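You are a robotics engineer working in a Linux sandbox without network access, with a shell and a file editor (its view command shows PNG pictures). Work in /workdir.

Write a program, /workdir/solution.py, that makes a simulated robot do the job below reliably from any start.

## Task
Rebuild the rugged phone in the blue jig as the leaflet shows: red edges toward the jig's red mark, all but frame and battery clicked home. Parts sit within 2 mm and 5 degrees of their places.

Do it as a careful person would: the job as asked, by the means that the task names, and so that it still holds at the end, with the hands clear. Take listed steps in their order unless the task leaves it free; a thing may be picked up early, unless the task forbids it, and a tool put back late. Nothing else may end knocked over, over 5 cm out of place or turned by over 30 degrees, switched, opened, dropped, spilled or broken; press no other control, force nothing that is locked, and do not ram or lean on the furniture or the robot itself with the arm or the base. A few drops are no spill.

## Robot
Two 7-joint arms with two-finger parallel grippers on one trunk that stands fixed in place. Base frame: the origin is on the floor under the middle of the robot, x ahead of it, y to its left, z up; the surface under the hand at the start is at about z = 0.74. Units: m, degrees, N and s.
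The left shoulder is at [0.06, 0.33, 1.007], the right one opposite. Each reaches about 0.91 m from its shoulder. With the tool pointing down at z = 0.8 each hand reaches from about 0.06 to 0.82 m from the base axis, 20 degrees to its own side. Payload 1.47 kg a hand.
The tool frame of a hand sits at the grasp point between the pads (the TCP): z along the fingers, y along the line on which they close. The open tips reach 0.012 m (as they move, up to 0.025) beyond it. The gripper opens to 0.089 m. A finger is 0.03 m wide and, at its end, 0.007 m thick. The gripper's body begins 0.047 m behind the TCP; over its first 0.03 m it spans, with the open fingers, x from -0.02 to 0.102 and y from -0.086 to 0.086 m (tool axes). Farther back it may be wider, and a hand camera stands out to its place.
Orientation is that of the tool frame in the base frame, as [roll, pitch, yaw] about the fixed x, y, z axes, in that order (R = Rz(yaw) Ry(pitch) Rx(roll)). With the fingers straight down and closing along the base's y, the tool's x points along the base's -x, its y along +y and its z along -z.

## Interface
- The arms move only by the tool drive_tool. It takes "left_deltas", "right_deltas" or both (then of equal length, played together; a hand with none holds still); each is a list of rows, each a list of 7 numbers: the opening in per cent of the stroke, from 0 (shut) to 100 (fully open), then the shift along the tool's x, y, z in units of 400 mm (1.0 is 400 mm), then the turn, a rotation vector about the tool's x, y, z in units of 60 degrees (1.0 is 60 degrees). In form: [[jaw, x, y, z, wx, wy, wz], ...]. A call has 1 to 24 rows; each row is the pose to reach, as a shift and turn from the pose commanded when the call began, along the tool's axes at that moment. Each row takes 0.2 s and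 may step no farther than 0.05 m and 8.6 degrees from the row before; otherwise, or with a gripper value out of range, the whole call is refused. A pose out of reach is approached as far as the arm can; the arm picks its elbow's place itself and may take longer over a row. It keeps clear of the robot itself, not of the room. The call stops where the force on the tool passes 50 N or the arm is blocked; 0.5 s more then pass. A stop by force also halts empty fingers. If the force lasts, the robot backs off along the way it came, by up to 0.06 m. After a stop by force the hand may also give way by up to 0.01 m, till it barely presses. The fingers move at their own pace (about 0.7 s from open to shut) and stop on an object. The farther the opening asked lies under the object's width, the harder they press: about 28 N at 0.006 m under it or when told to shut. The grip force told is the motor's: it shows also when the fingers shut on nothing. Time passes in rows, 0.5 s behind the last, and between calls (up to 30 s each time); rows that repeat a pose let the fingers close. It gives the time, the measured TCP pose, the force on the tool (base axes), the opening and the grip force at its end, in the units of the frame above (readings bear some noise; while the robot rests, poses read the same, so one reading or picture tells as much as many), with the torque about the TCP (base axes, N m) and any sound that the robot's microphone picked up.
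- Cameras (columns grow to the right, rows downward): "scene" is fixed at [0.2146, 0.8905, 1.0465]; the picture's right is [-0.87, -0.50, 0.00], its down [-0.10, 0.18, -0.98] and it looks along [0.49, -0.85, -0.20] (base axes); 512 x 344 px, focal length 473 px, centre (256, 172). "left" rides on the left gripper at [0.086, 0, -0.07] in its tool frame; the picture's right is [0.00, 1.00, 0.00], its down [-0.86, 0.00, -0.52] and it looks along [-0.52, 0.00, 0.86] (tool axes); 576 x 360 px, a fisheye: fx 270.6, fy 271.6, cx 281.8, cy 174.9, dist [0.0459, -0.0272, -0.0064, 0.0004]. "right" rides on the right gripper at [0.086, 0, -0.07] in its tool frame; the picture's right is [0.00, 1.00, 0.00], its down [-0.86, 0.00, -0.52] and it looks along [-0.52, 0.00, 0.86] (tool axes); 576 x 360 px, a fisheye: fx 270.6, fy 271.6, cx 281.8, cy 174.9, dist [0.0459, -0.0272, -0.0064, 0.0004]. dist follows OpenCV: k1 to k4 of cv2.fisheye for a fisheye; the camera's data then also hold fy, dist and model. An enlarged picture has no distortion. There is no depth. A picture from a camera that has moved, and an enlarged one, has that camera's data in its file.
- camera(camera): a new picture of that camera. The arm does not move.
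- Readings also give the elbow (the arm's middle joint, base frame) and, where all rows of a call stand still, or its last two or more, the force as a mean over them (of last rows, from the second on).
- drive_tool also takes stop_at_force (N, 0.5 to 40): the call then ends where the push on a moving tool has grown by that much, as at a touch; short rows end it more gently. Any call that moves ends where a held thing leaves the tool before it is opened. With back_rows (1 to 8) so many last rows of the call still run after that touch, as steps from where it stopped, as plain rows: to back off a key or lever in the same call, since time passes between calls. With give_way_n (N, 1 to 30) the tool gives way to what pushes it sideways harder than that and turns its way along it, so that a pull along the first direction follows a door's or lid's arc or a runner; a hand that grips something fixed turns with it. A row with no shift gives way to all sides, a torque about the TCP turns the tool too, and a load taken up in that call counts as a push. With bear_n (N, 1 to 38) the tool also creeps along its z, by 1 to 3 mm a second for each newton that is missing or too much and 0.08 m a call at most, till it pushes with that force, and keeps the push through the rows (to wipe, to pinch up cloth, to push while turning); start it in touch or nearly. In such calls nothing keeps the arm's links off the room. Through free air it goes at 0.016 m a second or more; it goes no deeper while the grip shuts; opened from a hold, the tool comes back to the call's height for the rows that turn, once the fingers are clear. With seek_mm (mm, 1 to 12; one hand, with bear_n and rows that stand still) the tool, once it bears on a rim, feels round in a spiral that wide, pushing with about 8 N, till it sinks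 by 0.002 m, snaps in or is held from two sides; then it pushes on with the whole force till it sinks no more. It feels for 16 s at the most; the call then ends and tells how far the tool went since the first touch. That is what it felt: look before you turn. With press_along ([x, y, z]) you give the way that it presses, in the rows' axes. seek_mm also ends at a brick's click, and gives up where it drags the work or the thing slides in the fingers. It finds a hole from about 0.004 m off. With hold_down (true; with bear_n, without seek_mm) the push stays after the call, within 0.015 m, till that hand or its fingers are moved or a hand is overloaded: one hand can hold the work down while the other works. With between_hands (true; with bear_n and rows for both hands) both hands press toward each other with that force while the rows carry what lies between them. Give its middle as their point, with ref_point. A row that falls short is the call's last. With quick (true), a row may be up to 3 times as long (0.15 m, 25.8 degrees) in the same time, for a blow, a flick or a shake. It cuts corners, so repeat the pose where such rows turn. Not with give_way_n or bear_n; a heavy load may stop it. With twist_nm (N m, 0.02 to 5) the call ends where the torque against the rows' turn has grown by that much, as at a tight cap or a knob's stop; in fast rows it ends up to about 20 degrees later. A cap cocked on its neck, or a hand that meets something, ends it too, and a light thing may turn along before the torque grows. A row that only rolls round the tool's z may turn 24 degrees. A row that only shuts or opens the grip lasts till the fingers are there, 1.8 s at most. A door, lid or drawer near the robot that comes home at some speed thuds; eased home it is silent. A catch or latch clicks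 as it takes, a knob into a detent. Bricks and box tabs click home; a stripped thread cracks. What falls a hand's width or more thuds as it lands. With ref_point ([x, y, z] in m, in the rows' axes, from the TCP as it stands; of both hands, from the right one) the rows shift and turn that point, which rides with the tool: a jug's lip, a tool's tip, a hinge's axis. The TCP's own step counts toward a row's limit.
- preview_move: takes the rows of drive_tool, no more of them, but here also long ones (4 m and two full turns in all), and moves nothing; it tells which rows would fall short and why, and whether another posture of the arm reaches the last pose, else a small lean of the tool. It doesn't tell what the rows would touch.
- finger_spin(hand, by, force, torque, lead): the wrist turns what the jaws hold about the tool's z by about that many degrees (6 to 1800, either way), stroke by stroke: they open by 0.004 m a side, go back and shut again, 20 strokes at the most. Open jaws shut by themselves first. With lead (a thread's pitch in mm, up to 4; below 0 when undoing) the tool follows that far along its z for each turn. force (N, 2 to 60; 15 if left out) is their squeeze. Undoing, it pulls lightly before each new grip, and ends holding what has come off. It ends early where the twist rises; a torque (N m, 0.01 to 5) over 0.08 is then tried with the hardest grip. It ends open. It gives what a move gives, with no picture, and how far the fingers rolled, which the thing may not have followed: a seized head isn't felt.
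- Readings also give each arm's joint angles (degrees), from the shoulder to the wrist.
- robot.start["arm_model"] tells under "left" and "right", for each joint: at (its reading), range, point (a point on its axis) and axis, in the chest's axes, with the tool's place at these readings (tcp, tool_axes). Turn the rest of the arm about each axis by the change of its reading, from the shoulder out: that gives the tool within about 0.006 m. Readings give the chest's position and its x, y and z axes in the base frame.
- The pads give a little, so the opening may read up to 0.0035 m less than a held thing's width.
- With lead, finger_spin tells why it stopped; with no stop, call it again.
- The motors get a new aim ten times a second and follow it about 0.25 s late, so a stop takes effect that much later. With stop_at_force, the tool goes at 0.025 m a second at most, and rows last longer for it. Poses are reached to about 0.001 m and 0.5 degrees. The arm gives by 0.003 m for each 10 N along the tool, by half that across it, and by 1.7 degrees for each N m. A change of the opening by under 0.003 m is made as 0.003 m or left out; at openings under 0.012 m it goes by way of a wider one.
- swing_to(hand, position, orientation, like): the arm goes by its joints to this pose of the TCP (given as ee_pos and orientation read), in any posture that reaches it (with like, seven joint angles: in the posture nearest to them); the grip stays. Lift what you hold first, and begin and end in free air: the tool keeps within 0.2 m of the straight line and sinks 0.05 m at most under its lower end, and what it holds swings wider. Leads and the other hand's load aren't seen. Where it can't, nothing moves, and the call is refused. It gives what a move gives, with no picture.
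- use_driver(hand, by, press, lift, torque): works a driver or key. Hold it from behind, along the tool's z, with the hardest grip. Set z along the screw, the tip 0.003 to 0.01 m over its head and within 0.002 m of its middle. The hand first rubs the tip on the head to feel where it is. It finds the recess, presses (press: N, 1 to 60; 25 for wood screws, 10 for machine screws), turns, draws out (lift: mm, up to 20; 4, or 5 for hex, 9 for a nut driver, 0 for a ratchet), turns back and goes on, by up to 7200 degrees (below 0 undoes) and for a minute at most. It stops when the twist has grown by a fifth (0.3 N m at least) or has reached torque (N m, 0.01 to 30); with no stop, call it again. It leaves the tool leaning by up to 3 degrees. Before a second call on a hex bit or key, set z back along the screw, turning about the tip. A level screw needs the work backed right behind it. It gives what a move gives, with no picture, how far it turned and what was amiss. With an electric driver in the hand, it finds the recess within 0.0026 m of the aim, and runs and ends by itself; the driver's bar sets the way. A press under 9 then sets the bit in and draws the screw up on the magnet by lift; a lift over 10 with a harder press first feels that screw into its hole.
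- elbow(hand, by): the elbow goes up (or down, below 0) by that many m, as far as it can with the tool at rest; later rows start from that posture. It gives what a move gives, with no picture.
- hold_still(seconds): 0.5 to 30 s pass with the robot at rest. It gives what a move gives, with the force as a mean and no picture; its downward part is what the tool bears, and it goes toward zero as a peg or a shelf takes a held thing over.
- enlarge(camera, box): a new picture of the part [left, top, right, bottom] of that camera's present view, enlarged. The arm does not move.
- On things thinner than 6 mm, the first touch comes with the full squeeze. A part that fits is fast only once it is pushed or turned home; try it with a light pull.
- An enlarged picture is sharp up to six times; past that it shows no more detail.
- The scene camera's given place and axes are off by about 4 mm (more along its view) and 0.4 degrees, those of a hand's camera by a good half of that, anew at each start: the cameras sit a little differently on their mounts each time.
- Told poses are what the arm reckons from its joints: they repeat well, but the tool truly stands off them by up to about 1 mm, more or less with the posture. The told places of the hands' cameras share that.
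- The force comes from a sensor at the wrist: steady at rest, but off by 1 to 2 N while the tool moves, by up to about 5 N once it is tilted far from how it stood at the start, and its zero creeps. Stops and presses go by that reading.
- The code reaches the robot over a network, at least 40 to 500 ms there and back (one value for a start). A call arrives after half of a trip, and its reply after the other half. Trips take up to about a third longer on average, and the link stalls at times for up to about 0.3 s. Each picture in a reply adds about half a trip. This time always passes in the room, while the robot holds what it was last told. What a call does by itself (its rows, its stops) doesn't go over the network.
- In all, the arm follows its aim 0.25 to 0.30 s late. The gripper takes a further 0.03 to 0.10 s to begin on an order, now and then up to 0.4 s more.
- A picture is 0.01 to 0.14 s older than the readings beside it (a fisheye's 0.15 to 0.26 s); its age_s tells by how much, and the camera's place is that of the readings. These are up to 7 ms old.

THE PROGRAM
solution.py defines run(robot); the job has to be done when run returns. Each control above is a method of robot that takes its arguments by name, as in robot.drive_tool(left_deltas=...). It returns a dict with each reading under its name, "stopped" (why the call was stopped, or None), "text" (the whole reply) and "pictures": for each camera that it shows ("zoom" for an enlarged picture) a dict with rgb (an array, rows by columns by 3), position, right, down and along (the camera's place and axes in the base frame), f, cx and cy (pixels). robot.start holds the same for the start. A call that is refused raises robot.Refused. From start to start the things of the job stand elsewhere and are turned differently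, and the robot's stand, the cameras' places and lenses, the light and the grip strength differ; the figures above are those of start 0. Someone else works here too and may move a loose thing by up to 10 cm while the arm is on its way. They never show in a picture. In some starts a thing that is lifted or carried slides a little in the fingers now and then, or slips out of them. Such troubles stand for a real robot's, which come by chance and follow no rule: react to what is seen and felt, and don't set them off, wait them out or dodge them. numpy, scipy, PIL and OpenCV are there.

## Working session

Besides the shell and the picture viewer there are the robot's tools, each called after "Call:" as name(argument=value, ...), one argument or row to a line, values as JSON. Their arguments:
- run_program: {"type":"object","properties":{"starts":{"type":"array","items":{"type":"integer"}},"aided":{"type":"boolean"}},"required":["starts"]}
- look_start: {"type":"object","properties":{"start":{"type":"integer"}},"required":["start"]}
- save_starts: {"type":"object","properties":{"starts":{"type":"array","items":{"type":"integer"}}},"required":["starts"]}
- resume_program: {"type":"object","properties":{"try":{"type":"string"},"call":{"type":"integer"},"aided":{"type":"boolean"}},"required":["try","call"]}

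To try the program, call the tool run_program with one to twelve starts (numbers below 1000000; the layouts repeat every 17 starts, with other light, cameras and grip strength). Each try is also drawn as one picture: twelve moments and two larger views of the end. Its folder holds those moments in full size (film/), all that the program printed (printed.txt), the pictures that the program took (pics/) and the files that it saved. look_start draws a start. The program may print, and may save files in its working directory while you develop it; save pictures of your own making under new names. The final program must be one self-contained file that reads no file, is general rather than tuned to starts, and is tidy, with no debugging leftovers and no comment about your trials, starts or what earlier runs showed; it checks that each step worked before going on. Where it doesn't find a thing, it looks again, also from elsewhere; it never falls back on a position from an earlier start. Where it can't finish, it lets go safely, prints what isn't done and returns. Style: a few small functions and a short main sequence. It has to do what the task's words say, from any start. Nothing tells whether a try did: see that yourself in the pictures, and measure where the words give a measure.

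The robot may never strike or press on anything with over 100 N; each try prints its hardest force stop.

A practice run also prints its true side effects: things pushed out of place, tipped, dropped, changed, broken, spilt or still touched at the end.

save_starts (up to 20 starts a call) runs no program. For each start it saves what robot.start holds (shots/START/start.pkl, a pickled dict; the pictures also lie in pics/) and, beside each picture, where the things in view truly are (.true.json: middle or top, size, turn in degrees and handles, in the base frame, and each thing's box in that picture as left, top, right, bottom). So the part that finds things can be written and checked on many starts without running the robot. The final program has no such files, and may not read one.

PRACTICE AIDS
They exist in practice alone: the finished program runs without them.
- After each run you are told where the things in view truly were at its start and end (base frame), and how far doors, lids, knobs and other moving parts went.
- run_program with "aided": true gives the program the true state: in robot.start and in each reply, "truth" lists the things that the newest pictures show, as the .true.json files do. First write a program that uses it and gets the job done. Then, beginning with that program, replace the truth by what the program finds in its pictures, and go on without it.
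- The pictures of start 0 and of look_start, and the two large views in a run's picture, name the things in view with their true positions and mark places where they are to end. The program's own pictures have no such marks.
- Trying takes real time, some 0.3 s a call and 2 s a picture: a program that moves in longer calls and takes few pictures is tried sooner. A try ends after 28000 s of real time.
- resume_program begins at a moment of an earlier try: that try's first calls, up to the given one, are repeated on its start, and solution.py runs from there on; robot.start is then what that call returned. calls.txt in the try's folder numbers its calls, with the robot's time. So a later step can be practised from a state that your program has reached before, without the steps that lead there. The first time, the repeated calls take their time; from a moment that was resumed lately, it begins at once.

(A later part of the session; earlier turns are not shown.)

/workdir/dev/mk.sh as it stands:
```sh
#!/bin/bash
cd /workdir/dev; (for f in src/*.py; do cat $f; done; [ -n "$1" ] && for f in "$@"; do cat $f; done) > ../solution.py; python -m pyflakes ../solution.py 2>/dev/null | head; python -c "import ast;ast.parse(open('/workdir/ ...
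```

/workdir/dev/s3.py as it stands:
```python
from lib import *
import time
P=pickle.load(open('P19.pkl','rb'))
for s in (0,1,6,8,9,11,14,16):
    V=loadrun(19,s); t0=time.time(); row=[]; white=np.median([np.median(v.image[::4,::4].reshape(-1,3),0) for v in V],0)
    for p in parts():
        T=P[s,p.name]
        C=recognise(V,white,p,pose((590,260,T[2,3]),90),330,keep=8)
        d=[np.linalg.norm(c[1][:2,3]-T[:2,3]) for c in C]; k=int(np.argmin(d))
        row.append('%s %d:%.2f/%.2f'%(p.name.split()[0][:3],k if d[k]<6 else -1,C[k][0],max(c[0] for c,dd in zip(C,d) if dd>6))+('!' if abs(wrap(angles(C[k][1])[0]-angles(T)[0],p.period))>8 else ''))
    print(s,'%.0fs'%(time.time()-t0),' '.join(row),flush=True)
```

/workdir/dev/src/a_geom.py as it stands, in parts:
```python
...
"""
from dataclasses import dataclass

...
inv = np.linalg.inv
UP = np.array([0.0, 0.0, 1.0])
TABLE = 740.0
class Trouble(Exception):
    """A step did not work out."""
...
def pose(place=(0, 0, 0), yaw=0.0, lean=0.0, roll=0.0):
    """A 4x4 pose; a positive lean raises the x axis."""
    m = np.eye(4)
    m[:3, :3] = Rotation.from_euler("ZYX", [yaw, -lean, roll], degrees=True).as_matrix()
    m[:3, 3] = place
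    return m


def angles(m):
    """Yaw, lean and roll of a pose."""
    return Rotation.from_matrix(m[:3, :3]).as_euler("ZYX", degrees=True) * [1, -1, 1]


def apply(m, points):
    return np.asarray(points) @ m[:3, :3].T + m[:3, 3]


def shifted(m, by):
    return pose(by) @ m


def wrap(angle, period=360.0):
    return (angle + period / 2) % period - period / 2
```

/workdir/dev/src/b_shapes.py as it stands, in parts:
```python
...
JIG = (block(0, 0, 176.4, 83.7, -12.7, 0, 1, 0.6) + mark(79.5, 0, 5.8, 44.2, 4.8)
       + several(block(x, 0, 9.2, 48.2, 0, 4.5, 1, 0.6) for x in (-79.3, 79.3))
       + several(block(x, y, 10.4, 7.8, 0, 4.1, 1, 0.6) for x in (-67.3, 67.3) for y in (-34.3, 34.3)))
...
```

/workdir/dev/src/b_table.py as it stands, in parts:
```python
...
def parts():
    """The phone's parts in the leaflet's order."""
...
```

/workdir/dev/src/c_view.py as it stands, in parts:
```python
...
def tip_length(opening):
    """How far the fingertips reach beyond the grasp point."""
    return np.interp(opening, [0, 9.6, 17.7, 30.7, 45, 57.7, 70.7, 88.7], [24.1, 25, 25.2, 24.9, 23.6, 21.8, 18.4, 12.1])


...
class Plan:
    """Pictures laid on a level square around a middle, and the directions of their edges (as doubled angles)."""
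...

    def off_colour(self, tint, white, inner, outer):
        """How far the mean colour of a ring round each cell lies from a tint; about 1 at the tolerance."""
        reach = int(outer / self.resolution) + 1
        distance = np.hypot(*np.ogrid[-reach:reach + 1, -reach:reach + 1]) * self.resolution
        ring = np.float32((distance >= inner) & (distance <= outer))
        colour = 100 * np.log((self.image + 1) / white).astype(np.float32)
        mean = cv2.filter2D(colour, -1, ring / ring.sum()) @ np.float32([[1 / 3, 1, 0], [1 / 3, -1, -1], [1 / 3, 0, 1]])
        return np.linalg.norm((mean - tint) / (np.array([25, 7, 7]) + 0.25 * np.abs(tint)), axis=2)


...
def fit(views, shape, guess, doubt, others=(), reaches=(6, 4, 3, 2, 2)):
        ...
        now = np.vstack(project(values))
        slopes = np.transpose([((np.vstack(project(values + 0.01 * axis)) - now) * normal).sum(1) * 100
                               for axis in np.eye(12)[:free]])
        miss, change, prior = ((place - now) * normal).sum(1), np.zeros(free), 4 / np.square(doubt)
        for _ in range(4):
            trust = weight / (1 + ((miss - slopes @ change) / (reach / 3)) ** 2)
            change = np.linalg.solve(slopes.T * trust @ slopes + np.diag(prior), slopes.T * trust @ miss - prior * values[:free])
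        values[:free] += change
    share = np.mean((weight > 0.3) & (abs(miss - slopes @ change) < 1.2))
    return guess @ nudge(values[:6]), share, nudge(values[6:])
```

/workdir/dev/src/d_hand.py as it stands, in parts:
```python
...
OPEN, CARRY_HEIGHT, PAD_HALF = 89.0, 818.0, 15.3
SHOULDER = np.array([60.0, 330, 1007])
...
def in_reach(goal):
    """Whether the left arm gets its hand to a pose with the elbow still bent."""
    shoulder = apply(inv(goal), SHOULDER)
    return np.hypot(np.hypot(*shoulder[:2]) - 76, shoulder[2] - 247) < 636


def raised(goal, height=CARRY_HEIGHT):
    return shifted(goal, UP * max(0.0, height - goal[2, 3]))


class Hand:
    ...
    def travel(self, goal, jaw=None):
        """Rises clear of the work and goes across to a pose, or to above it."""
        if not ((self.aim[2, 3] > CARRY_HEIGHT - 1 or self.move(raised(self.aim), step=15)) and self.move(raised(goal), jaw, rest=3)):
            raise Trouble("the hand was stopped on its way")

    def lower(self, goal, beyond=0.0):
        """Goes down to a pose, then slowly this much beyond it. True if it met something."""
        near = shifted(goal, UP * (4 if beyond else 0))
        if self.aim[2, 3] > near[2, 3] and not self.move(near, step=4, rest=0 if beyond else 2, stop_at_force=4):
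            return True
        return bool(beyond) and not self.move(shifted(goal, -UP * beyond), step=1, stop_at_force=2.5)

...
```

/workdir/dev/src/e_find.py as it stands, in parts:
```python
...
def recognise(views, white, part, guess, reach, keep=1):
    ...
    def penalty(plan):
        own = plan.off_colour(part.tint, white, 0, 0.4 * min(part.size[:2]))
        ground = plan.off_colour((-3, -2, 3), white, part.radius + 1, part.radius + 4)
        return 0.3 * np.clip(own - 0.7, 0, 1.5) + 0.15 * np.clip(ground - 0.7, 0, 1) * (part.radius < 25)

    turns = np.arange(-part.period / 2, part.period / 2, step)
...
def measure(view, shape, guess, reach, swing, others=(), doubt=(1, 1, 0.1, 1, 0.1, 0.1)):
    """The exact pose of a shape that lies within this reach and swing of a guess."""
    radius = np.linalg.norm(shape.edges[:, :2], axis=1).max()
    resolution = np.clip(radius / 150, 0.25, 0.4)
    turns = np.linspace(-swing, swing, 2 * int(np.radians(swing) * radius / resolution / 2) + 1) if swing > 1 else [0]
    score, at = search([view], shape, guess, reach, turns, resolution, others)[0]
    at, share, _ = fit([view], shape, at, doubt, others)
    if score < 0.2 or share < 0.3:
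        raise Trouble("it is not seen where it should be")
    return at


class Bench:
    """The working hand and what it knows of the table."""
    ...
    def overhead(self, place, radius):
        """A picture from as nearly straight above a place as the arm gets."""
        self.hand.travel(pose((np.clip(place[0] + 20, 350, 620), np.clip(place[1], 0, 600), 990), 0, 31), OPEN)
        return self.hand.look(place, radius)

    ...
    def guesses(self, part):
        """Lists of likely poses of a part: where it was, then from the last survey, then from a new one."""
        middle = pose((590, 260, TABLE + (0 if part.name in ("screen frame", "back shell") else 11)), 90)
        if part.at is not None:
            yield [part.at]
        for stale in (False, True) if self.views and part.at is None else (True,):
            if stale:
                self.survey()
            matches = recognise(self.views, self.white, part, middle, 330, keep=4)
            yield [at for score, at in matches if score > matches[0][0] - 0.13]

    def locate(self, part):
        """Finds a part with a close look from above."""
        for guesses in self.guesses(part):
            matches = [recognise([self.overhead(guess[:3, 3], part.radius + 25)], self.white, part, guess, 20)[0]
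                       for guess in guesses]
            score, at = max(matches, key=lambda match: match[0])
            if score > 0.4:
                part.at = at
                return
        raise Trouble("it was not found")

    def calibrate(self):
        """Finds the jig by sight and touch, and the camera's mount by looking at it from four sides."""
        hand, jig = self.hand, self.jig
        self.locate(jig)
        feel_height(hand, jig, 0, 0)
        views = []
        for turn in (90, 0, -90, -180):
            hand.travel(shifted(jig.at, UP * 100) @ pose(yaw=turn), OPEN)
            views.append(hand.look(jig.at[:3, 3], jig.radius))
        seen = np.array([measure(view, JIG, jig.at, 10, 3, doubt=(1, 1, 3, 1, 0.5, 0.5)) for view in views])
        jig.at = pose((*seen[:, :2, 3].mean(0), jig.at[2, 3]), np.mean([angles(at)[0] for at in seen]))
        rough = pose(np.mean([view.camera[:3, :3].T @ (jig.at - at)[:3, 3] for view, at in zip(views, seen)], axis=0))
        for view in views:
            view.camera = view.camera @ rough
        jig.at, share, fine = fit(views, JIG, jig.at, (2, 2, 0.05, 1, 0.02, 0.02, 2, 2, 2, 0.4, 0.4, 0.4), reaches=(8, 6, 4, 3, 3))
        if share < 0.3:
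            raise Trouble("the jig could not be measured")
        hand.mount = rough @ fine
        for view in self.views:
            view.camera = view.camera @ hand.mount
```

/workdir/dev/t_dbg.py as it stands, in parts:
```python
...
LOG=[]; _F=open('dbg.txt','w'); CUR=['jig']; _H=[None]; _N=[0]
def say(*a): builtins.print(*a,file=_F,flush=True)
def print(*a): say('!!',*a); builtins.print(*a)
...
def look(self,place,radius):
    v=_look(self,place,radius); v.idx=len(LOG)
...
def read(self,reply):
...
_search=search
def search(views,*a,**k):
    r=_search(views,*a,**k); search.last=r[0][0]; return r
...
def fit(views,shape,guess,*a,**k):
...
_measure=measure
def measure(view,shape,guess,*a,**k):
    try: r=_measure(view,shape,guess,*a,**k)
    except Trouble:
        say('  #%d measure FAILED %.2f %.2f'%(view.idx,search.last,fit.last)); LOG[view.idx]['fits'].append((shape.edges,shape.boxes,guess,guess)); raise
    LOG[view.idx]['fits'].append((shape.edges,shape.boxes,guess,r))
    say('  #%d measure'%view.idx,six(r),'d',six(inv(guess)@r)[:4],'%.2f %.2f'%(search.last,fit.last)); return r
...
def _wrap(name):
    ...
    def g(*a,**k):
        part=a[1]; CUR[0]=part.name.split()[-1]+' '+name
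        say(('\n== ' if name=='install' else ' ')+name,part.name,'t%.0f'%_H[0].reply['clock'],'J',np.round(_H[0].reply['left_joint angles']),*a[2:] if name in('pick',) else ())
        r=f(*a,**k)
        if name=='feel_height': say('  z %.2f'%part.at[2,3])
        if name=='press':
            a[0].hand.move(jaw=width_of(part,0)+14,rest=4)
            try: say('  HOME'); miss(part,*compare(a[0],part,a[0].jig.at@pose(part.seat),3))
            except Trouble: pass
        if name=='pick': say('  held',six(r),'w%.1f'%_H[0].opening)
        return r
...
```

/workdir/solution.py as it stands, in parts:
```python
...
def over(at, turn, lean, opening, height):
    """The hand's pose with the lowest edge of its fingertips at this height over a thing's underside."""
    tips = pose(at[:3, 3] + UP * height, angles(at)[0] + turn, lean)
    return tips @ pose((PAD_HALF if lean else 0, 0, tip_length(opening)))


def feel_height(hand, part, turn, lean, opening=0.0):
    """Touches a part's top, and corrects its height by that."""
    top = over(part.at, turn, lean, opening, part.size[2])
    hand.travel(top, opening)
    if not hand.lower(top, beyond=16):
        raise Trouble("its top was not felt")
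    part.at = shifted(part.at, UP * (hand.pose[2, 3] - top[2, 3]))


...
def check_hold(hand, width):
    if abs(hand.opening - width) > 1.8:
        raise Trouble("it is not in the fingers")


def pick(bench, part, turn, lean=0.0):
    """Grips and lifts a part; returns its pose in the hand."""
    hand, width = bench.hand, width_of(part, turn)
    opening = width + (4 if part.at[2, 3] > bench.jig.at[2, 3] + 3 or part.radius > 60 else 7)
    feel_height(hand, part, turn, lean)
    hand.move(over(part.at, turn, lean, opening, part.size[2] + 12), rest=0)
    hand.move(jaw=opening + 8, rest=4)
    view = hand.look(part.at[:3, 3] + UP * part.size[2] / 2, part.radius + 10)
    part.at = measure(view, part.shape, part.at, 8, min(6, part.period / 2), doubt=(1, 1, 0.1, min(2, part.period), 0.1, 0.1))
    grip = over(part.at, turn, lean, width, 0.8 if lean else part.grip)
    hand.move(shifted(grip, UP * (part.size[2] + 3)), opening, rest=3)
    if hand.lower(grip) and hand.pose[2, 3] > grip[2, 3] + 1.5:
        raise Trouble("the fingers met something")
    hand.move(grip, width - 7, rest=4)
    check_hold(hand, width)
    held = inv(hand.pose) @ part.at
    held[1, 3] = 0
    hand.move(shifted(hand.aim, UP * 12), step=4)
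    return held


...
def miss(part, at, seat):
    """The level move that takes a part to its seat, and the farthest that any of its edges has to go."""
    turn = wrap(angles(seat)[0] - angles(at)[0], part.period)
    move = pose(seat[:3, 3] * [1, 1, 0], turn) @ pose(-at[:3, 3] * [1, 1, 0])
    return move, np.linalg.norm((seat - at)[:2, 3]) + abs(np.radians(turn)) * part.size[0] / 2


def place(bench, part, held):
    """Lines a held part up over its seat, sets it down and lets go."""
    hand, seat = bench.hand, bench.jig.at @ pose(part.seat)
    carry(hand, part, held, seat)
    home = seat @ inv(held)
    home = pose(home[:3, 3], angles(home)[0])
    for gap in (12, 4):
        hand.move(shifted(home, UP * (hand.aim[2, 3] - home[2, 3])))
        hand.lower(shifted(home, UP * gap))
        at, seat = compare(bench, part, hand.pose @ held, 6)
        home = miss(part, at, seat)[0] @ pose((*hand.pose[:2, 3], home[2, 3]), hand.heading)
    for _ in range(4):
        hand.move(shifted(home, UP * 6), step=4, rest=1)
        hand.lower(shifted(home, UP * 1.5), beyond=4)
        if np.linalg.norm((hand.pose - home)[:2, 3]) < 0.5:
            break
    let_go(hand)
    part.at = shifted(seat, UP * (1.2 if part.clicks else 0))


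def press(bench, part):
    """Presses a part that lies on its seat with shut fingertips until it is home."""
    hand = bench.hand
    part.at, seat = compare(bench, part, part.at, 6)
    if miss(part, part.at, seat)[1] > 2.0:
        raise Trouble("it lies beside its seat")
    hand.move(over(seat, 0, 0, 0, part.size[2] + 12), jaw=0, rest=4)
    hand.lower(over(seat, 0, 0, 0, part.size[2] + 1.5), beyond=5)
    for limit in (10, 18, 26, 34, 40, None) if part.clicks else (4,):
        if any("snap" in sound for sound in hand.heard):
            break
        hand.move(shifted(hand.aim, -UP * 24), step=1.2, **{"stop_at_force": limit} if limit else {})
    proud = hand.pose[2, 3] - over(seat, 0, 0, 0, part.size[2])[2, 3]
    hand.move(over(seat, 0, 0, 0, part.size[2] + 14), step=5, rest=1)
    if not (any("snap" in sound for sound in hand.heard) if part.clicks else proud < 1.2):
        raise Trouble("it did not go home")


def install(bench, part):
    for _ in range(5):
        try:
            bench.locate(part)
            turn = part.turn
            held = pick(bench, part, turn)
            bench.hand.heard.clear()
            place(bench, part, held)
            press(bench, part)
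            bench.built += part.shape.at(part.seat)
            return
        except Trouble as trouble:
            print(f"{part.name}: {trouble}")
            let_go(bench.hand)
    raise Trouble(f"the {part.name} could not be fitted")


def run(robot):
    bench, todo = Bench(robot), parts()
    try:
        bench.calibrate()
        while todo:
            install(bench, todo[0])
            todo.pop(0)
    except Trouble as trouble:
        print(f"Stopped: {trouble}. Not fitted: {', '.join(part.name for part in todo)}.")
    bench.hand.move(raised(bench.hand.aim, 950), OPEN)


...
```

View /tmp/a.png

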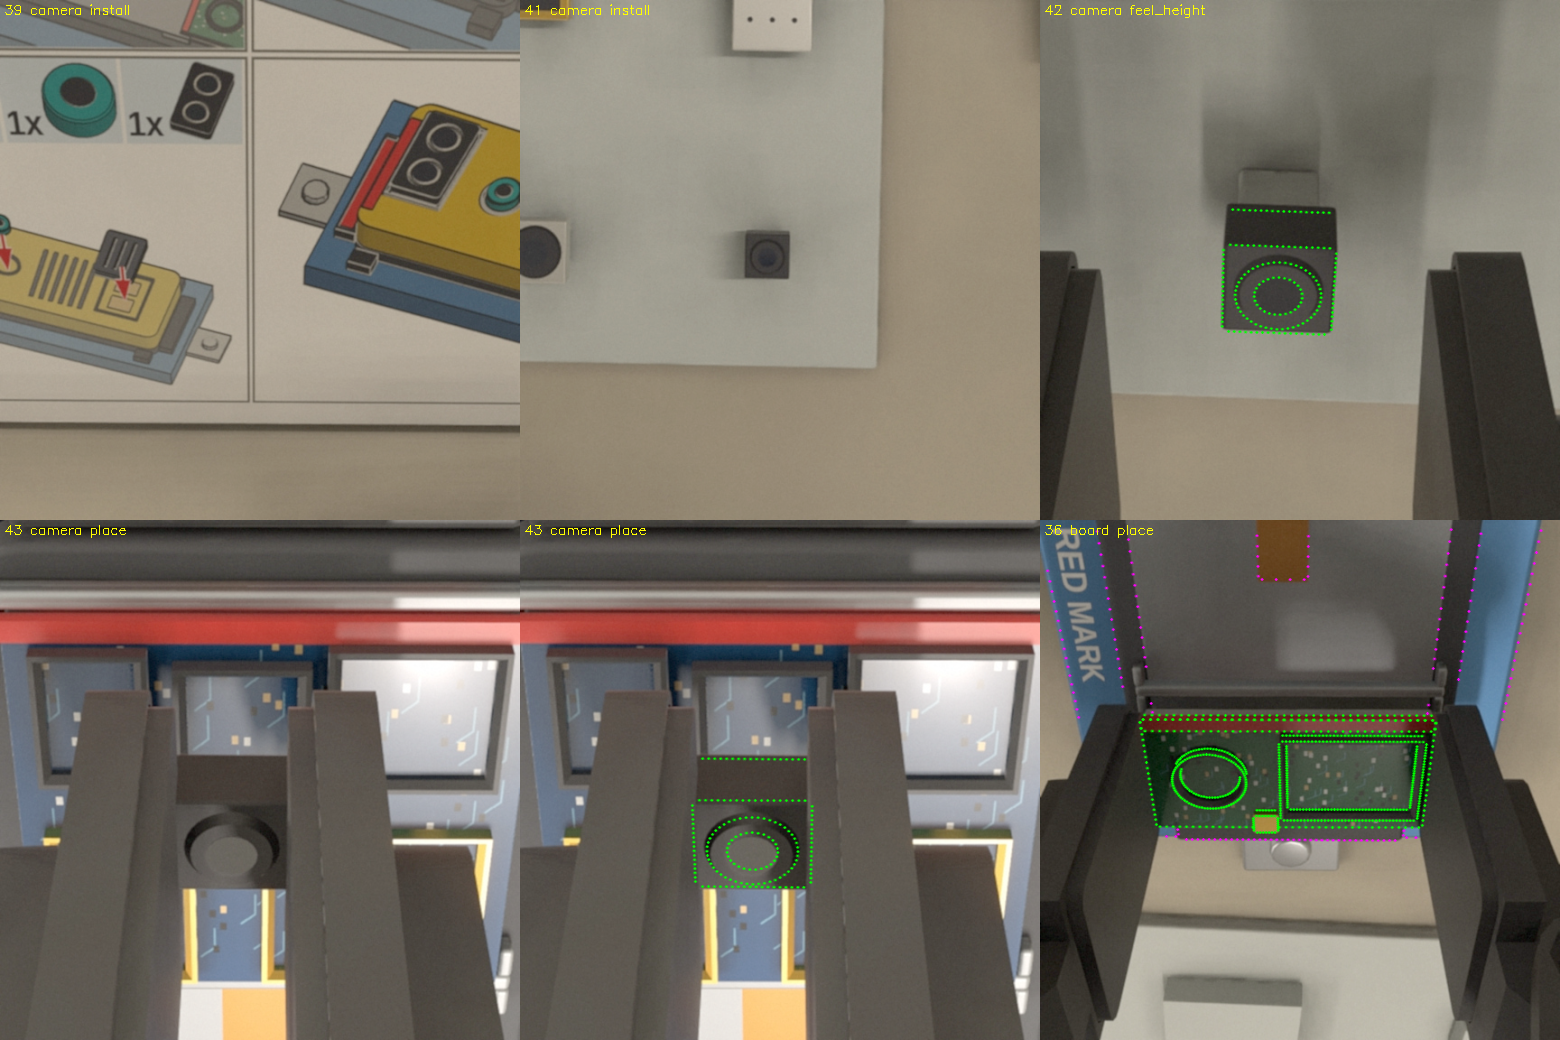

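```bash
cd /workdir/dev; python - <<'E'
s=open('src/c_view.py').read()
a=s.index('    def off_colour'); b=s.index('def search(')
s=s[:a]+'''    def around(self, values, inner, outer):
        """The mean of these values over a ring round each cell."""
        reach = int(outer / self.resolution) + 1
        distance = np.hypot(*np.ogrid[-reach:reach + 1, -reach:reach + 1]) * self.resolution
        ring = np.float32((distance >= inner) & (distance <= outer))
        return cv2.filter2D(values.astype(np.float32), -1, ring / ring.sum())

    def clutter(self, inner, outer):
        return self.around(np.linalg.norm(self.edges, axis=2), inner, outer)

    def off_colour(self, tint, white, inner, outer):
        """How far the colour round each cell lies from a tint; about 1 at the tolerance."""
        colour = self.around(100 * np.log((self.image + 1) / white), inner, outer)
        colour = colour @ np.float32([[1 / 3, 1, 0], [1 / 3, -1, -1], [1 / 3, 0, 1]])
        return np.linalg.norm((colour - tint) / (np.array([25, 7, 7]) + 0.25 * np.abs(tint)), axis=2)


'''+s[b:]
s=s.replace('''    share = np.mean((weight > 0.3) & (abs(miss - slopes @ change) < 1.2))
''','''    tolerance = max(1.2, 0.2 * views[0].focal / np.linalg.norm((views[0].camera - guess)[:3, 3]))
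    share = np.mean((weight > 0.2) & (abs(miss - slopes @ change) < tolerance))
''')
open('src/c_view.py','w').write(s)

s=open('src/e_find.py').read()
s=s.replace('''        ground = plan.off_colour((-3, -2, 3), white, part.radius + 1, part.radius + 4)
        return 0.3 * np.clip(own - 0.7, 0, 1.5) + 0.15 * np.clip(ground - 0.7, 0, 1) * (part.radius < 25)
''','''        ring = part.radius + 3, part.radius + 9
        ground = 0.1 * np.clip(plan.off_colour((-3, -2, 3), white, *ring) - 0.7, 0, 1) + 0.4 * plan.clutter(*ring)
        return 0.3 * np.clip(own - 0.7, 0, 1.5) + ground * (part.radius < 25)
''')
s=s.replace("np.clip(place[0] + 20, 350, 620)","np.clip(place[0] + radius / 2 - 38, 350, 620)")
s=s.replace("if score > matches[0][0] - 0.13]","if score > matches[0][0] - 0.15]")
s=s.replace("part.radius + 25)], self.white, part, guess, 20)[0]","part.radius + 35)], self.white, part, guess, 30)[0]")
s=s.replace("            if score > 0.4:","            if score > 0.35:")
s=s.replace('''    def calibrate(self):''','''    def ground(self, at):
        """This pose, let down on what lies under it."""
        place, boxes = apply(inv(self.jig.at), at[:3, 3])[:2], self.built.boxes
        under = ((boxes[:, 0, :2] <= place) & (place <= boxes[:, 1, :2])).all(1)
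        return pose((*at[:2, 3], self.jig.at[2, 3] + boxes[under, 1, 2].max(initial=-8)), angles(at)[0])

    def free_spot(self):
        """The emptiest place on the table in front of the jig."""
        middle = np.array([self.jig.at[0, 3] - 135, self.jig.at[1, 3], TABLE])
        clutter = Plan([self.overhead(middle, 120)], middle, 110, 1.0).clutter(0, 55)[55:-55, 85:-85]
        row, column = np.unravel_index(clutter.argmin(), clutter.shape)
        return middle + [column - 25, row - 55, 0]

    def calibrate(self):''')
open('src/e_find.py','w').write(s)
E
cat > src/f_work.py <<'E'


# ---------------------------------------------------------------- handling

def over(at, turn, lean, opening, height):
    """The hand's pose with the lowest edge of its fingertips at this height over a thing's underside."""
    tips = pose(at[:3, 3] + UP * height, angles(at)[0] + turn, lean)
    return tips @ pose((PAD_HALF if lean else 0, 0, tip_length(opening)))


def feel_height(hand, part, turn, lean, opening=0.0):
    """Touches a part's top, and corrects its height by that."""
    top = over(part.at, turn, lean, opening, part.size[2])
    hand.travel(top, opening)
    if not hand.lower(top, beyond=16):
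        raise Trouble("its top was not felt")
    part.at = shifted(part.at, UP * (hand.pose[2, 3] - top[2, 3]))


def width_of(part, turn):
    return part.size[0 if round(turn / 90) % 2 else 1]


def check_hold(hand, width):
    if abs(hand.opening - width) > 1.8:
        raise Trouble("it is not in the fingers")


def pick(bench, part, turn, lean=0.0):
    """Grips and lifts a part; returns its pose in the hand."""
    hand, width = bench.hand, width_of(part, turn)
    feel_height(hand, part, turn, lean)
    opening = width + (4.5 if part.at[2, 3] > bench.jig.at[2, 3] + 3 or part.radius > 60 else 7)
    hand.move(over(part.at, turn, lean, opening, part.size[2] + 12))
    hand.move(jaw=opening + 8, rest=4)
    view = hand.look(part.at[:3, 3] + UP * part.size[2] / 2, part.radius + 10)
    at = measure(view, part.shape, part.at, 8, min(6, part.period / 2), doubt=(1, 1, 0.1, min(2, part.period), 0.1, 0.1))
    if at is None:
        raise Trouble("it is not where it was seen")
    part.at, grip = at, over(at, turn, lean, width, part.grip - (2 if lean else 0))
    hand.move(over(at, turn, lean, width, part.size[2] + 3), opening, rest=3)
    if hand.lower(grip) and hand.pose[2, 3] > over(at, turn, lean, width, part.grip + 1.3)[2, 3]:
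        raise Trouble("the fingers met something")
    hand.move(grip, width - 7, rest=4)
    check_hold(hand, width)
    held = inv(hand.pose) @ at
    hand.move(shifted(hand.aim, UP * 12), step=4)
    return pose(held[:3, 3] * [1, 0, 1], 0, -lean) @ pose(yaw=-turn)


def carry(bench, part, held, goal):
    """Takes a held part to above a pose; returns the hand's pose for setting it there."""
    hand, there = bench.hand, goal @ inv(held)
    try:
        hand.travel(there)
        check_hold(hand, width_of(part, angles(held)[0]))
    finally:
        part.at = bench.ground(hand.pose @ held)
    return pose(there[:3, 3], *angles(there)[:2])


def let_go(hand, rise=14.0):
    hand.move(jaw=max(hand.opening, hand.jaw) + 4.5, rest=3)
    hand.move(shifted(hand.aim, UP * rise), step=5, rest=2)


def within_reach(part, turn, lean):
    return in_reach(raised(over(part.at, turn, lean, 0, part.size[2])))


def drag(bench, part):
    """Draws a long part toward the robot with the fingertips on its top."""
    hand, turn = bench.hand, -angles(part.at)[0]
    feel_height(hand, part, turn, 30, opening=24)
    start, way = hand.aim, np.zeros(3)
    while not within_reach(replace(part, at=shifted(part.at, way * 0.8)), 0, 0):
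        way[0] -= 5
    hand.move(shifted(start, -UP * 3), step=1)
    hand.move(shifted(hand.aim, way), step=4)
    part.at = shifted(part.at, (hand.pose - start)[:3, 3] * [1, 1, 0])
    hand.move(shifted(hand.aim, UP * 15), step=5, rest=1)


def stage(bench, part):
    """Fetches a small part with a leaning hand and sets it down where the upright hand reaches it."""
    hand, yaw = bench.hand, angles(part.at)[0]
    turn = 90 * round(wrap(np.degrees(np.arctan2(*(part.at[:3, 3] - SHOULDER)[1::-1])) - yaw) / 90)
    lean = next((lean for lean in (20, 26, 32, 38) if within_reach(part, turn, lean)), 44)
    spot = pose(bench.free_spot(), yaw)
    held = pick(bench, part, turn, lean)
    hand.lower(shifted(carry(bench, part, held, spot), UP * 2), beyond=6)
    let_go(hand)
    part.at = spot


def compare(bench, part, guess, reach, doubt=(1, 1, 0.1, 2, 0.3, 0.3)):
    """A part's pose (None if it is not seen) and its seat's, both from one picture."""
    seat = bench.jig.at @ pose(part.seat)
    view = bench.hand.look((seat[:3, 3] + guess[:3, 3]) / 2 + UP * part.size[2] / 2, part.radius + 20)
    at = measure(view, part.shape, guess, reach, min(2 * doubt[3], part.period / 2), [(bench.built, bench.jig.at)], doubt)
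    jig = measure(view, bench.built, bench.jig.at, 2.5, 0, [(part.shape, guess if at is None else at)], (1, 1, 0.1, 0.2, 0.05, 0.05))
    return at, seat if jig is None else jig @ pose(part.seat)


def miss(part, at, seat):
    """The level move that takes a part to its seat, and the farthest that any of its edges has to go."""
    turn = wrap(angles(seat)[0] - angles(at)[0], part.period)
    move = pose(seat[:3, 3] * [1, 1, 0], turn) @ pose(-at[:3, 3] * [1, 1, 0])
    return move, np.linalg.norm((seat - at)[:2, 3]) + abs(np.radians(turn)) * part.size[0] / 2


def place(bench, part, held):
    """Lines a held part up over its seat, sets it down and lets go."""
    hand, seat = bench.hand, bench.jig.at @ pose(part.seat)
    yaw = angles(hand.pose @ held)[0]
    home = carry(bench, part, held, seat @ pose(yaw=yaw + wrap(angles(seat)[0] - yaw, part.period) - yaw - wrap(angles(seat)[0] - yaw, part.period)))
    for gap in (12, 4):
        hand.move(shifted(home, UP * (hand.aim[2, 3] - home[2, 3])))
        hand.lower(shifted(home, UP * gap))
        at, seat = compare(bench, part, hand.pose @ held, 6, (1, 1, 0.1, 0.4, 0.3, 0.3))
        move = miss(part, hand.pose @ held if at is None else at, seat)[0]
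        home = move @ pose((*hand.pose[:2, 3], home[2, 3]), hand.heading, angles(home)[1])
    for _ in range(4):
        hand.move(shifted(home, UP * 6), step=4, rest=1)
        hand.lower(shifted(home, UP * 1.5), beyond=4)
        if np.linalg.norm((hand.pose - home)[:2, 3]) < 0.5:
            break
    let_go(hand)
    part.at = shifted(seat, UP * (1.2 if part.clicks else 0))


def snapped(hand):
    return any("snap" in sound for sound in hand.heard)


def press(bench, part):
    """Presses a part that lies on its seat with shut fingertips until it is home."""
    hand = bench.hand
    hand.move(jaw=hand.jaw + 10, rest=3)
    at, seat = compare(bench, part, part.at, 6)
    if at is not None and miss(part, at, seat)[1] > 2:
        part.at = at
        raise Trouble("it lies beside its seat")
    top = over(seat, 0, 0, 0, part.size[2])
    hand.move(shifted(top, UP * 12), jaw=0, rest=4)
    hand.lower(shifted(top, UP * 1.5), beyond=4)
    if -1.5 < hand.pose[2, 3] - top[2, 3] < 3.5:
        for limit in (10, 18, 26, 34, 40, None) if part.clicks else (4,):
            if not snapped(hand):
                hand.move(shifted(hand.aim, -UP * 24), step=1.2, **{"stop_at_force": limit} if limit else {})
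    proud = hand.pose[2, 3] - top[2, 3]
    hand.move(shifted(top, UP * 14), step=5, rest=1)
    if not (snapped(hand) if part.clicks else abs(proud) < 1.2):
        raise Trouble("it did not go home")


def install(bench, part):
    for _ in range(6):
        try:
            bench.locate(part)
            if not within_reach(part, part.turn, 0):
                (drag if part.radius > 60 else stage)(bench, part)
                bench.locate(part)
            held = pick(bench, part, part.turn)
            bench.hand.heard.clear()
            place(bench, part, held)
            press(bench, part)
            bench.built += part.shape.at(part.seat)
            return
        except Trouble as trouble:
            print(f"{part.name}: {trouble}")
            let_go(bench.hand)
    raise Trouble(f"the {part.name} could not be fitted")


def run(robot):
    bench, todo = Bench(robot), parts()
    try:
        bench.calibrate()
        while todo:
            install(bench, todo[0])
            todo.pop(0)
    except Trouble as trouble:
        print(f"Stopped: {trouble}. Not fitted: {', '.join(part.name for part in todo)}.")
    bench.hand.move(raised(bench.hand.aim, 950), OPEN)
E
python - <<'E'
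s=open('src/f_work.py').read()
s=s.replace('''    yaw = angles(hand.pose @ held)[0]
    home = carry(bench, part, held, seat @ pose(yaw=yaw + wrap(angles(seat)[0] - yaw, part.period) - yaw - wrap(angles(seat)[0] - yaw, part.period)))
''','''    home = carry(bench, part, held, seat)
''')
open('src/f_work.py','w').write(s)
s=open('src/a_geom.py').read()
s=s.replace("import dataclass","import dataclass, replace")
open('src/a_geom.py','w').write(s)
s=open('src/e_find.py').read()
s=s.replace('''    if score < 0.2 or share < 0.3:
        raise Trouble("it is not seen where it should be")
    return at
''','''    return at if score > 0.25 and share > 0.35 else None
''').replace("within this reach and swing of a guess.","within this reach and swing of a guess; None if it is not there.")
s=s.replace('''        seen = np.array([measure(view, JIG, jig.at, 10, 3, doubt=(1, 1, 3, 1, 0.5, 0.5)) for view in views])
''','''        seen = np.array([search([view], JIG, jig.at, 10, np.arange(-2, 2.1, 0.5), 0.5)[0][1] for view in views])
''')
open('src/e_find.py','w').write(s)
s=open('t_dbg.py').read()
a=s.index('    try: r=_measure'); b=s.index("    LOG[view.idx]['fits'].append((shape.edges,shape.boxes,guess,r))")
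s=s[:a]+'''    r=_measure(view,shape,guess,*a,**k)
    if r is None:
        say('  #%d measure FAILED %.2f %.2f'%(view.idx,search.last,fit.last)); LOG[view.idx]['fits'].append((shape.edges,shape.boxes,guess,guess)); return r
'''+s[b:]
s=s.replace("""            try: say('  HOME'); miss(part,*compare(a[0],part,a[0].jig.at@pose(part.seat),3))
            except Trouble: pass""","""            say('  HOME'); q=compare(a[0],part,a[0].jig.at@pose(part.seat),3)
            if q[0] is not None: miss(part,*q)""")
open('t_dbg.py','w').write(s)
E
./mk.sh t_dbg.py; python s3.py 2>&1 | head -4
```

```text
0 36s scr 0:0.73/0.32 log 0:0.52/0.22 cha 0:0.59/0.29 wid 0:0.52/0.38 ear 0:0.55/0.43 mai 0:0.50/0.42 lar 0:0.54/0.41 sma 0:0.58/0.19 vib 0:0.58/0.20 lou 0:0.84/0.30 thi 0:0.84/0.56 bac 0:0.58/0.21 len 0:0.76/0.34 fin 0:0.83/0.39 car 0:0.68/0.35
1 36s scr 0:0.72/0.31 log 0:0.50/0.17 cha 0:0.62/0.25 wid 0:0.57/0.42 ear 0:0.69/0.39 mai 0:0.45/0.42 lar 0:0.56/0.44 sma 0:0.37/0.21 vib 0:0.40/0.12 lou 0:0.77/0.34 thi 0:0.83/0.49 bac 0:0.59/0.26 len 0:0.71/0.33 fin 0:0.53/0.38 car 0:0.65/0.36
6 35s scr 0:0.64/0.32 log 0:0.52/0.23 cha 0:0.59/0.28 wid 0:0.50/0.40 ear 0:0.62/0.34 mai 0:0.56/0.38 lar 0:0.57/0.40 sma 0:0.42/0.26 vib 0:0.70/0.22 lou 0:0.81/0.43 thi 0:0.82/0.46 bac 0:0.57/0.26 len 0:0.76/0.36 fin 0:0.60/0.23 car 0:0.69/0.34
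8 35s scr 0:0.70/0.29 log 0:0.53/0.23 cha 0:0.61/0.34 wid 0:0.51/0.32 ear 0:0.71/0.29 mai 0:0.66/0.34 lar 0:0.56/0.42 sma 0:0.64/0.17 vib 0:0.70/0.18 lou 0:0.58/0.37 thi 0:0.80/0.66 bac 0:0.53/0.21 len 0:0.64/0.27 fin 0:0.83/0.39 car 0:0.67/0.43
```

```bash
cd /workdir/dev; python - <<'E'
s=open('src/f_work.py').read()
s=s.replace('''            held = pick(bench, part, part.turn)
''','''            awkward = abs(wrap(angles(part.at)[0] + part.turn - 20)) > 155
            held = pick(bench, part, part.turn + 180 * awkward)
''')
open('src/f_work.py','w').write(s)
E
./mk.sh t_dbg.py
```

```text
(no output)
```

Call:
run_program(
  starts=[4,14],
)

```text
start 4: the program ran to its end; ended at 1194 s after 631 calls; force stops 0; side effects: none; picture: runs/025_start4/film.png
truly, at the start (base frame, m): screen frame middle [0.644, 0.23, 0.744], turned -94.0 degrees; thick battery middle [0.682, 0.026, 0.755], turned -94.0 degrees; logic board middle [0.508, 0.038, 0.753], turned -94.0 degrees; charging board middle [0.593, 0.032, 0.753], turned -94.0 degrees; main camera middle [0.439, 0.416, 0.754], turned -91.0 degrees; wide camera middle [0.438, 0.364, 0.754], turned -91.0 degrees; earpiece middle [0.495, 0.415, 0.754], turned -91.0 degrees; large shield middle [0.494, 0.363, 0.753], turned -91.0 degrees; small shield middle [0.551, 0.414, 0.753], turned -91.0 degrees; loudspeaker middle [0.55, 0.362, 0.754], turned -91.0 degrees; vibration motor middle [0.607, 0.413, 0.754], turned -91.0 degrees; back shell middle [0.737, 0.209, 0.747], turned -86.0 degrees; lens cover middle [0.606, 0.361, 0.753], turned -91.0 degrees; finger sensor middle [0.663, 0.412, 0.753], turned -91.0 degrees; card hatch middle [0.662, 0.36, 0.753], turned -91.0 degrees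; screw pot middle [0.506, 0.497, 0.752], turned -90.0 degrees
truly, at the end (base frame, m): screen frame middle [0.525, 0.21, 0.756], turned -90.0 degrees; thick battery middle [0.526, 0.199, 0.762], turned -90.0 degrees; logic board middle [0.525, 0.254, 0.761], turned -90.0 degrees; charging board middle [0.525, 0.155, 0.761], turned -90.0 degrees; main camera middle [0.539, 0.267, 0.765], turned -90.0 degrees; wide camera middle [0.523, 0.267, 0.765], turned -90.0 degrees; earpiece middle [0.508, 0.267, 0.765], turned -90.0 degrees; large shield middle [0.536, 0.242, 0.764], turned -90.0 degrees; small shield middle [0.51, 0.242, 0.764], turned -90.0 degrees; loudspeaker middle [0.536, 0.155, 0.765], turned -90.0 degrees; back shell middle [0.525, 0.21, 0.765], turned -90.0 degrees; lens cover middle [0.532, 0.267, 0.774], turned -90.0 degrees; finger sensor middle [0.525, 0.236, 0.774], turned -91.0 degrees; card hatch middle [0.525, 0.164, 0.774], turned -90.0 degrees; narrow parts board middle [0.598, 0.032, 0.745], turned -94.0 degrees; eyepiece middle [0.34, -0.274, 0.765], turned -90.0 degrees

start 14: the program ran to its end; ended at 1748 s after 911 calls; force stops 3, the hardest at 52 N; side effects: none; picture: runs/025_start14/film.png
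truly, at the start (base frame, m): screen frame middle [0.735, 0.202, 0.744], turned 89.0 degrees; thick battery middle [0.805, 0.02, 0.755], turned -90.0 degrees; logic board middle [0.63, 0.02, 0.753], turned -90.0 degrees; charging board middle [0.715, 0.02, 0.753], turned -90.0 degrees; main camera middle [0.603, 0.406, 0.754], turned -90.0 degrees; wide camera middle [0.604, 0.354, 0.754], turned -90.0 degrees; earpiece middle [0.659, 0.406, 0.754], turned -90.0 degrees; large shield middle [0.66, 0.354, 0.753], turned -90.0 degrees; small shield middle [0.715, 0.406, 0.753], turned -90.0 degrees; loudspeaker middle [0.716, 0.354, 0.754], turned -90.0 degrees; back shell middle [0.827, 0.19, 0.747], turned 95.0 degrees; lens cover middle [0.772, 0.355, 0.753], turned -90.0 degrees; card hatch middle [0.828, 0.355, 0.753], turned -90.0 degrees; screw pot middle [0.606, 0.497, 0.752], turned -90.0 degrees; pot lid middle [0.575, 0.55, 0.744], turned -90.0 degrees; pot lid middle [0.636, 0.55, 0.744], turned -90.0 degrees
truly, at the end (base frame, m): screen frame middle [0.625, 0.21, 0.756], turned -90.0 degrees; thick battery middle [0.625, 0.199, 0.762], turned -90.0 degrees; logic board middle [0.625, 0.254, 0.761], turned -90.0 degrees; charging board middle [0.625, 0.155, 0.761], turned -90.0 degrees; main camera middle [0.639, 0.267, 0.765], turned -90.0 degrees; wide camera middle [0.623, 0.267, 0.765], turned -90.0 degrees; earpiece middle [0.608, 0.267, 0.765], turned -90.0 degrees; large shield middle [0.636, 0.242, 0.764], turned -90.0 degrees; small shield middle [0.61, 0.242, 0.764], turned -90.0 degrees; loudspeaker middle [0.636, 0.155, 0.765], turned -90.0 degrees; back shell middle [0.625, 0.21, 0.765], turned -90.0 degrees; lens cover middle [0.631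, 0.267, 0.774], turned -90.0 degrees; card hatch middle [0.625, 0.164, 0.774], turned -91.0 degrees; narrow parts board middle [0.72, 0.02, 0.745], turned -90.0 degrees; microscope head middle [0.664, -0.085, 0.8], turned -90.0 degrees; long parts board middle [0.716, 0.38, 0.745], turned -90.0 degrees
screen frame: it is not in the fingers
earpiece: it did not go home
earpiece: it did not go home
thick battery: the hand was stopped on its way
```

```bash
cd /workdir/dev; tail -1 ../runs/025_start4/dbg.txt; tail -1 ../runs/025_start14/dbg.txt; f=../runs/025_start14/dbg.txt; sed -n '/install screen/,/install logic/p' $f | cut -c1-130 | head -32; sed -n '/install earp/,/install main/p' $f | grep -v "feel_h\| pick" | cut -c1-120 | head -75
```

```text
real 1010.6997537612915 cpu 64.366063211
real 1463.4554469585419 cpu 69.943225974
== install screen frame t88 J [  7.  27.   6. 100.  -4.  53. -76.]
  rec all 0.70 [736. 200. 740. -91.] | 0.31 [734. 154. 740. -91.] | 0.30 [868. 552. 740. -90.] | 0.29 [708.  30. 740.   2.]
  rec #21 0.76 [735. 200. 740. -90.]
 pick screen frame t95 J [ 16.   2.  -2. 123. -17.  26.  27.] 0.0
 feel_height screen frame t95 J [ 16.   2.  -2. 123. -17.  26.  27.]
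    t105 [735.5 199.8 771.2 -90.4   0.2  -0.1] F [-0.1, -0.3, 0.6] w0.0 [] touch
  z 740.80
  #22 measure [735.43 200.53 740.86 -91.35   0.02   0.  ] d [-0.54  0.62  0.06 -0.94] 0.86 0.94
  held [ -0.15   0.   -22.44   0.    -0.     0.  ] w59.9
 place screen frame t117 J [  6.  58.   9.  62.  -8.  61. -77.]
!! screen frame: it is not in the fingers
  rec #23 0.74 [626. 209. 752.  91.]
 pick screen frame t133 J [ 36.   1. -22. 124. -16.  26.  26.] 0.0
 feel_height screen frame t133 J [ 36.   1. -22. 124. -16.  26.  26.]
    t143 [626.5 208.6 782.9  90.4   0.2   0. ] F [0.2, -0.3, 0.5] w0.0 [] touch
  z 752.50
  #24 measure [625.41 208.98 752.57  89.71  -0.    -0.  ] d [ 0.44  0.78  0.07 -0.81] 0.90 1.00
  held [  0.4    0.   -22.83   0.    -0.     0.  ] w59.9
 place screen frame t155 J [ 32.  36. -23. 101.  18.  47.  90.]
  #25 measure [625.8  209.02 765.36  89.82   0.01  -0.05] d [-0.06  0.3  -0.02  0.02] 0.82 0.95
  #25 measure [625.56 208.71 753.05  89.9    0.01  -0.01] d [0.1  0.05 0.05 0.04] 0.75 0.85
  miss 0.49 [ 0.31 -0.23 12.31 -0.08  0.01 -0.04]
  #26 measure [625.87 208.93 757.03  89.81   0.15  -0.04] d [-0.26  0.13  0.06 -0.09] 0.82 0.98
  #26 measure [625.57 208.54 753.07  89.87   0.01  -0.  ] d [-0.07  0.04  0.07  0.02] 0.73 0.79
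  miss 0.56 [ 0.38 -0.3   3.96 -0.06  0.14 -0.04]
    t170 [626.  208.3 778.3  89.8   0.2   0.1] F [0.1, -0.3, -0.9] w59.9 [] touch
 press screen frame t174 J [ 32.  35. -23. 101.  18.  47.  91.]
  #27 measure [625.83 208.24 753.02  89.86  -0.1   -0.06] d [-0.3  -0.26 -0.05 -0.01] 0.88 0.98
  #27 measure [625.51 208.47 753.08  89.88   0.01  -0.01] d [-0.15  0.1   0.09  0.03] 0.79 0.81
  miss 0.41 [-0.22 -0.31 -0.06 -0.02 -0.11 -0.05]
    t182 [625.9 208.5 783.1  89.9   0.2   0.1] F [0.2, -0.4, 0.2] w0.0 [] touch
    t184 [626.  208.6 783.1  89.9   0.2   0.1] F [0.2, -0.4, 0.0] w0.0 [] touch
== install earpiece t480 J [ 21.  30. -17. 105.  12.  46.  88.]
  rec all 0.71 [660. 405. 751.  90.] | 0.25 [681. -61. 751.   0.] | 0.24 [901. 438. 751.  18.] | 0.21 [657. 507. 751.  4
  rec #50 0.86 [660. 405. 751.  92.]
    t496 [661.4 404.9 781.9   2.2   0.6  -0.4] F [0.2, 0.0, 0.0] w0.0 [] touch
  z 752.20
  #51 measure [660.12 405.21 752.19  90.41   0.    -0.01] d [ 0.02  0.08 -0.01 -1.56] 0.75 0.88
  held [ -0.76   0.   -26.4   90.    -0.     0.  ] w12.8
 place earpiece t507 J [  5.  38. -15.  94.  13.  48. -15.]
  #52 measure [608.8  265.08 775.88  89.98  -0.3   -0.72] d [-0.58  0.31 -0.01 -0.02] 0.77 0.82
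  #52 measure [626.18 209.21 752.99  89.83  -0.02  -0.03] d [ 0.6  -0.57 -0.   -0.02] 0.63 0.83
  miss 1.32 [-1.19  0.53 12.36  0.15 -0.28 -0.69]
  #53 measure [609.78 265.67 768.09  90.04  -0.27  -0.62] d [-0.59  0.28 -0.    0.04] 0.75 0.79
  #53 measure [626.33 209.2  753.01  89.92  -0.01  -0.01] d [ 0.59 -0.72  0.01  0.07] 0.62 0.79
  miss 0.68 [-0.56 -0.37  4.54  0.11 -0.26 -0.62]
    t523 [610.  266.7 790.2  -0.    0.7  -0.3] F [-0.8, -0.3, 0.3] w12.8 [] touch
 press earpiece t527 J [ 18.  28. -13. 108.   9.  44.  -0.]
  #54 measure [610.15 266.26 764.76  89.83  -0.    -0.04] d [ 0.04 -0.74  0.01 -0.09] 0.77 0.73
  #54 measure [626.37 209.11 753.    89.86  -0.01  -0.01] d [ 0.5  -0.76 -0.    0.01] 0.60 0.83
  miss 0.66 [ 0.11 -0.64  1.24 -0.03  0.01 -0.03]
    t537 [609.6 266.5 793.7  90.   -0.3  -0.6] F [-0.1, -0.3, 0.6] w0.0 [] touch
    t539 [609.7 266.5 793.6  90.   -0.3  -0.6] F [-0.4, -0.3, 0.9] w0.0 [] touch
    t542 [609.8 266.5 793.6  90.   -0.3  -0.6] F [-0.6, -0.2, 1.3] w0.0 [] touch
    t545 [609.9 266.5 793.5  90.   -0.3  -0.6] F [-1.0, 0.0, 2.8] w0.0 [] touch
    t549 [609.9 266.5 793.4  90.   -0.3  -0.6] F [-1.5, 0.1, 3.3] w0.0 [] touch
    t554 [610.  266.5 793.4  90.   -0.3  -0.6] F [-1.7, 0.2, 3.8] w0.0 [] touch
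    t558 [610.1 266.5 793.3  90.1  -0.5  -0.5] F [-3.6, -0.4, 5.6] w0.0 [] the force on the tool passed its limit at 52 
!! earpiece: it did not go home
  rec #55 0.59 [609. 266. 765.  92.]
    t576 [610.  265.3 793.8   2.2   0.6  -0.4] F [0.1, 0.0, 0.4] w0.0 [] touch
  z 764.10
  #56 measure [609.53 266.1  764.11  89.8   -0.01   0.  ] d [ 0.23 -0.12  0.01 -2.01] 0.79 0.85
  held [ -0.65   0.   -26.88  90.    -0.     0.  ] w12.8
 place earpiece t586 J [ 31.  30. -27. 108.  19.  45.  -6.]
  #57 measure [609.   265.28 775.31  89.98  -0.4   -0.5 ] d [-0.44  0.13 -0.01 -0.02] 0.77 0.78
  #57 measure [626.43 209.07 752.95  89.87  -0.02  -0.03] d [ 0.46 -0.81 -0.05  0.01] 0.65 0.83
  miss 1.02 [-0.84  0.55 11.84  0.11 -0.38 -0.47]
  #58 measure [609.55 266.   767.52  90.01  -0.39  -0.55] d [-0.42  0.28  0.01  0.01] 0.77 0.78
  #58 measure [626.34 209.05 753.    89.89  -0.    -0.01] d [ 0.44 -0.72  0.    0.04] 0.64 0.82
  miss 0.15 [-0.09 -0.11  3.97  0.11 -0.38 -0.54]
    t601 [610.1 266.6 790.9   0.    0.6  -0.4] F [-0.2, -0.2, 0.1] w12.8 [] touch
 press earpiece t605 J [ 30.  30. -26. 108.  19.  45.  -6.]
  #59 measure [610.22 266.15 764.75  90.11   0.01  -0.05] d [ 0.07 -0.78  0.01  0.22] 0.80 0.76
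  #59 measure [626.5  209.09 753.04  89.86   0.    -0.01] d [ 0.47 -0.89  0.04  0.  ] 0.61 0.81
  miss 0.61 [ 0.03 -0.58  1.16  0.25  0.01 -0.04]
    t615 [610.2 265.5 793.6  90.1  -0.6  -0.6] F [-0.2, 0.0, 0.5] w0.0 [] touch
    t617 [610.3 265.6 793.5  90.1  -0.6  -0.6] F [-0.4, -0.2, 1.0] w0.0 [] touch
    t620 [610.4 265.7 793.4  90.1  -0.6  -0.6] F [-0.9, -0.3, 1.9] w0.0 [] touch
    t623 [610.5 265.7 793.3  90.1  -0.6  -0.6] F [-1.3, -0.8, 2.8] w0.0 [] touch
    t627 [610.6 265.8 793.3  90.1  -0.6  -0.6] F [-1.7, -0.6, 3.9] w0.0 [] touch
    t632 [611.  266.  793.4  90.2  -0.9  -0.5] F [-3.1, -0.9, 4.4] w0.0 [] touch
    t636 [611.7 266.3 793.1  90.3  -1.   -0.3] F [-3.8, -1.0, 5.8] w0.0 [] the force on the tool passed its limit at 52 
!! earpiece: it did not go home
  rec #60 0.62 [609. 266. 765.  92.]
    t653 [609.  265.6 793.7   2.1   0.3  -1.1] F [0.0, 0.1, 0.4] w0.0 [] touch
  z 764.00
  #61 measure [609.39 266.03 764.02  92.5   -0.    -0.  ] d [-0.43 -0.3   0.02  0.72] 0.78 0.81
  held [  0.07   0.   -26.97  90.    -0.     0.  ] w13.1
 place earpiece t664 J [ 43.  35. -41. 107.  32.  49. -12.]
  #62 measure [608.35 264.97 775.63  90.62  -0.99  -0.23] d [-0.41  0.47 -0.01  0.23] 0.75 0.70
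  #62 measure [626.67 208.08 752.94  89.84  -0.02  -0.04] d [-0.53 -1.06 -0.06 -0.01] 0.63 0.81
  miss 1.57 [-0.17  1.47 12.17  0.78 -0.97 -0.19]
  #63 measure [609.38 265.33 767.53  89.83  -1.02  -0.2 ] d [-0.15  1.32  0.01  0.13] 0.77 0.74
  #63 measure [626.49 208.13 752.93  89.92  -0.01  -0.01] d [-0.49 -0.88 -0.07  0.06] 0.63 0.78
  miss 0.27 [ 0.18  0.18  4.07 -0.09 -1.01 -0.19]
    t679 [609.8 265.7 791.7  -0.3   0.2  -1.1] F [-1.4, 0.7, -0.5] w13.1 [] touch
    t683 [609.7 265.9 791.4  -0.3   0.2  -1.1] F [-1.1, 0.1, -0.5] w13.1 [] touch
    t688 [609.6 265.9 790.   -0.3   0.3  -1.1] F [-0.8, 0.3, 0.2] w13.1 [] touch
    t693 [610.  265.6 791.6  -0.3   0.2  -1.1] F [-1.6, 0.2, -0.5] w13.1 [] touch
 press earpiece t697 J [ 41.  34. -39. 107.  30.  49. -14.]
  #64 measure [610.01 264.99 764.67  88.75  -0.02  -0.07] d [-0.16 -0.44  0.   -1.16] 0.76 0.82
  #64 measure [626.39 208.18 752.99  89.86  -0.    -0.02] d [-0.43 -0.78 -0.01  0.  ] 0.61 0.81
  miss 0.66 [-0.23 -0.48  1.14 -1.1  -0.02 -0.05]
    t707 [609.5 265.3 793.5  90.3  -1.   -0.5] F [0.0, 0.2, 0.2] w0.0 [] touch
    t709 [609.6 265.4 793.4  90.3  -1.   -0.4] F [-0.3, 0.1, 0.7] w0.0 [] touch
    t712 [609.7 265.5 793.3  90.3  -1.   -0.4] F [-0.2, 0.1, 1.4] w0.0 [] touch
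```

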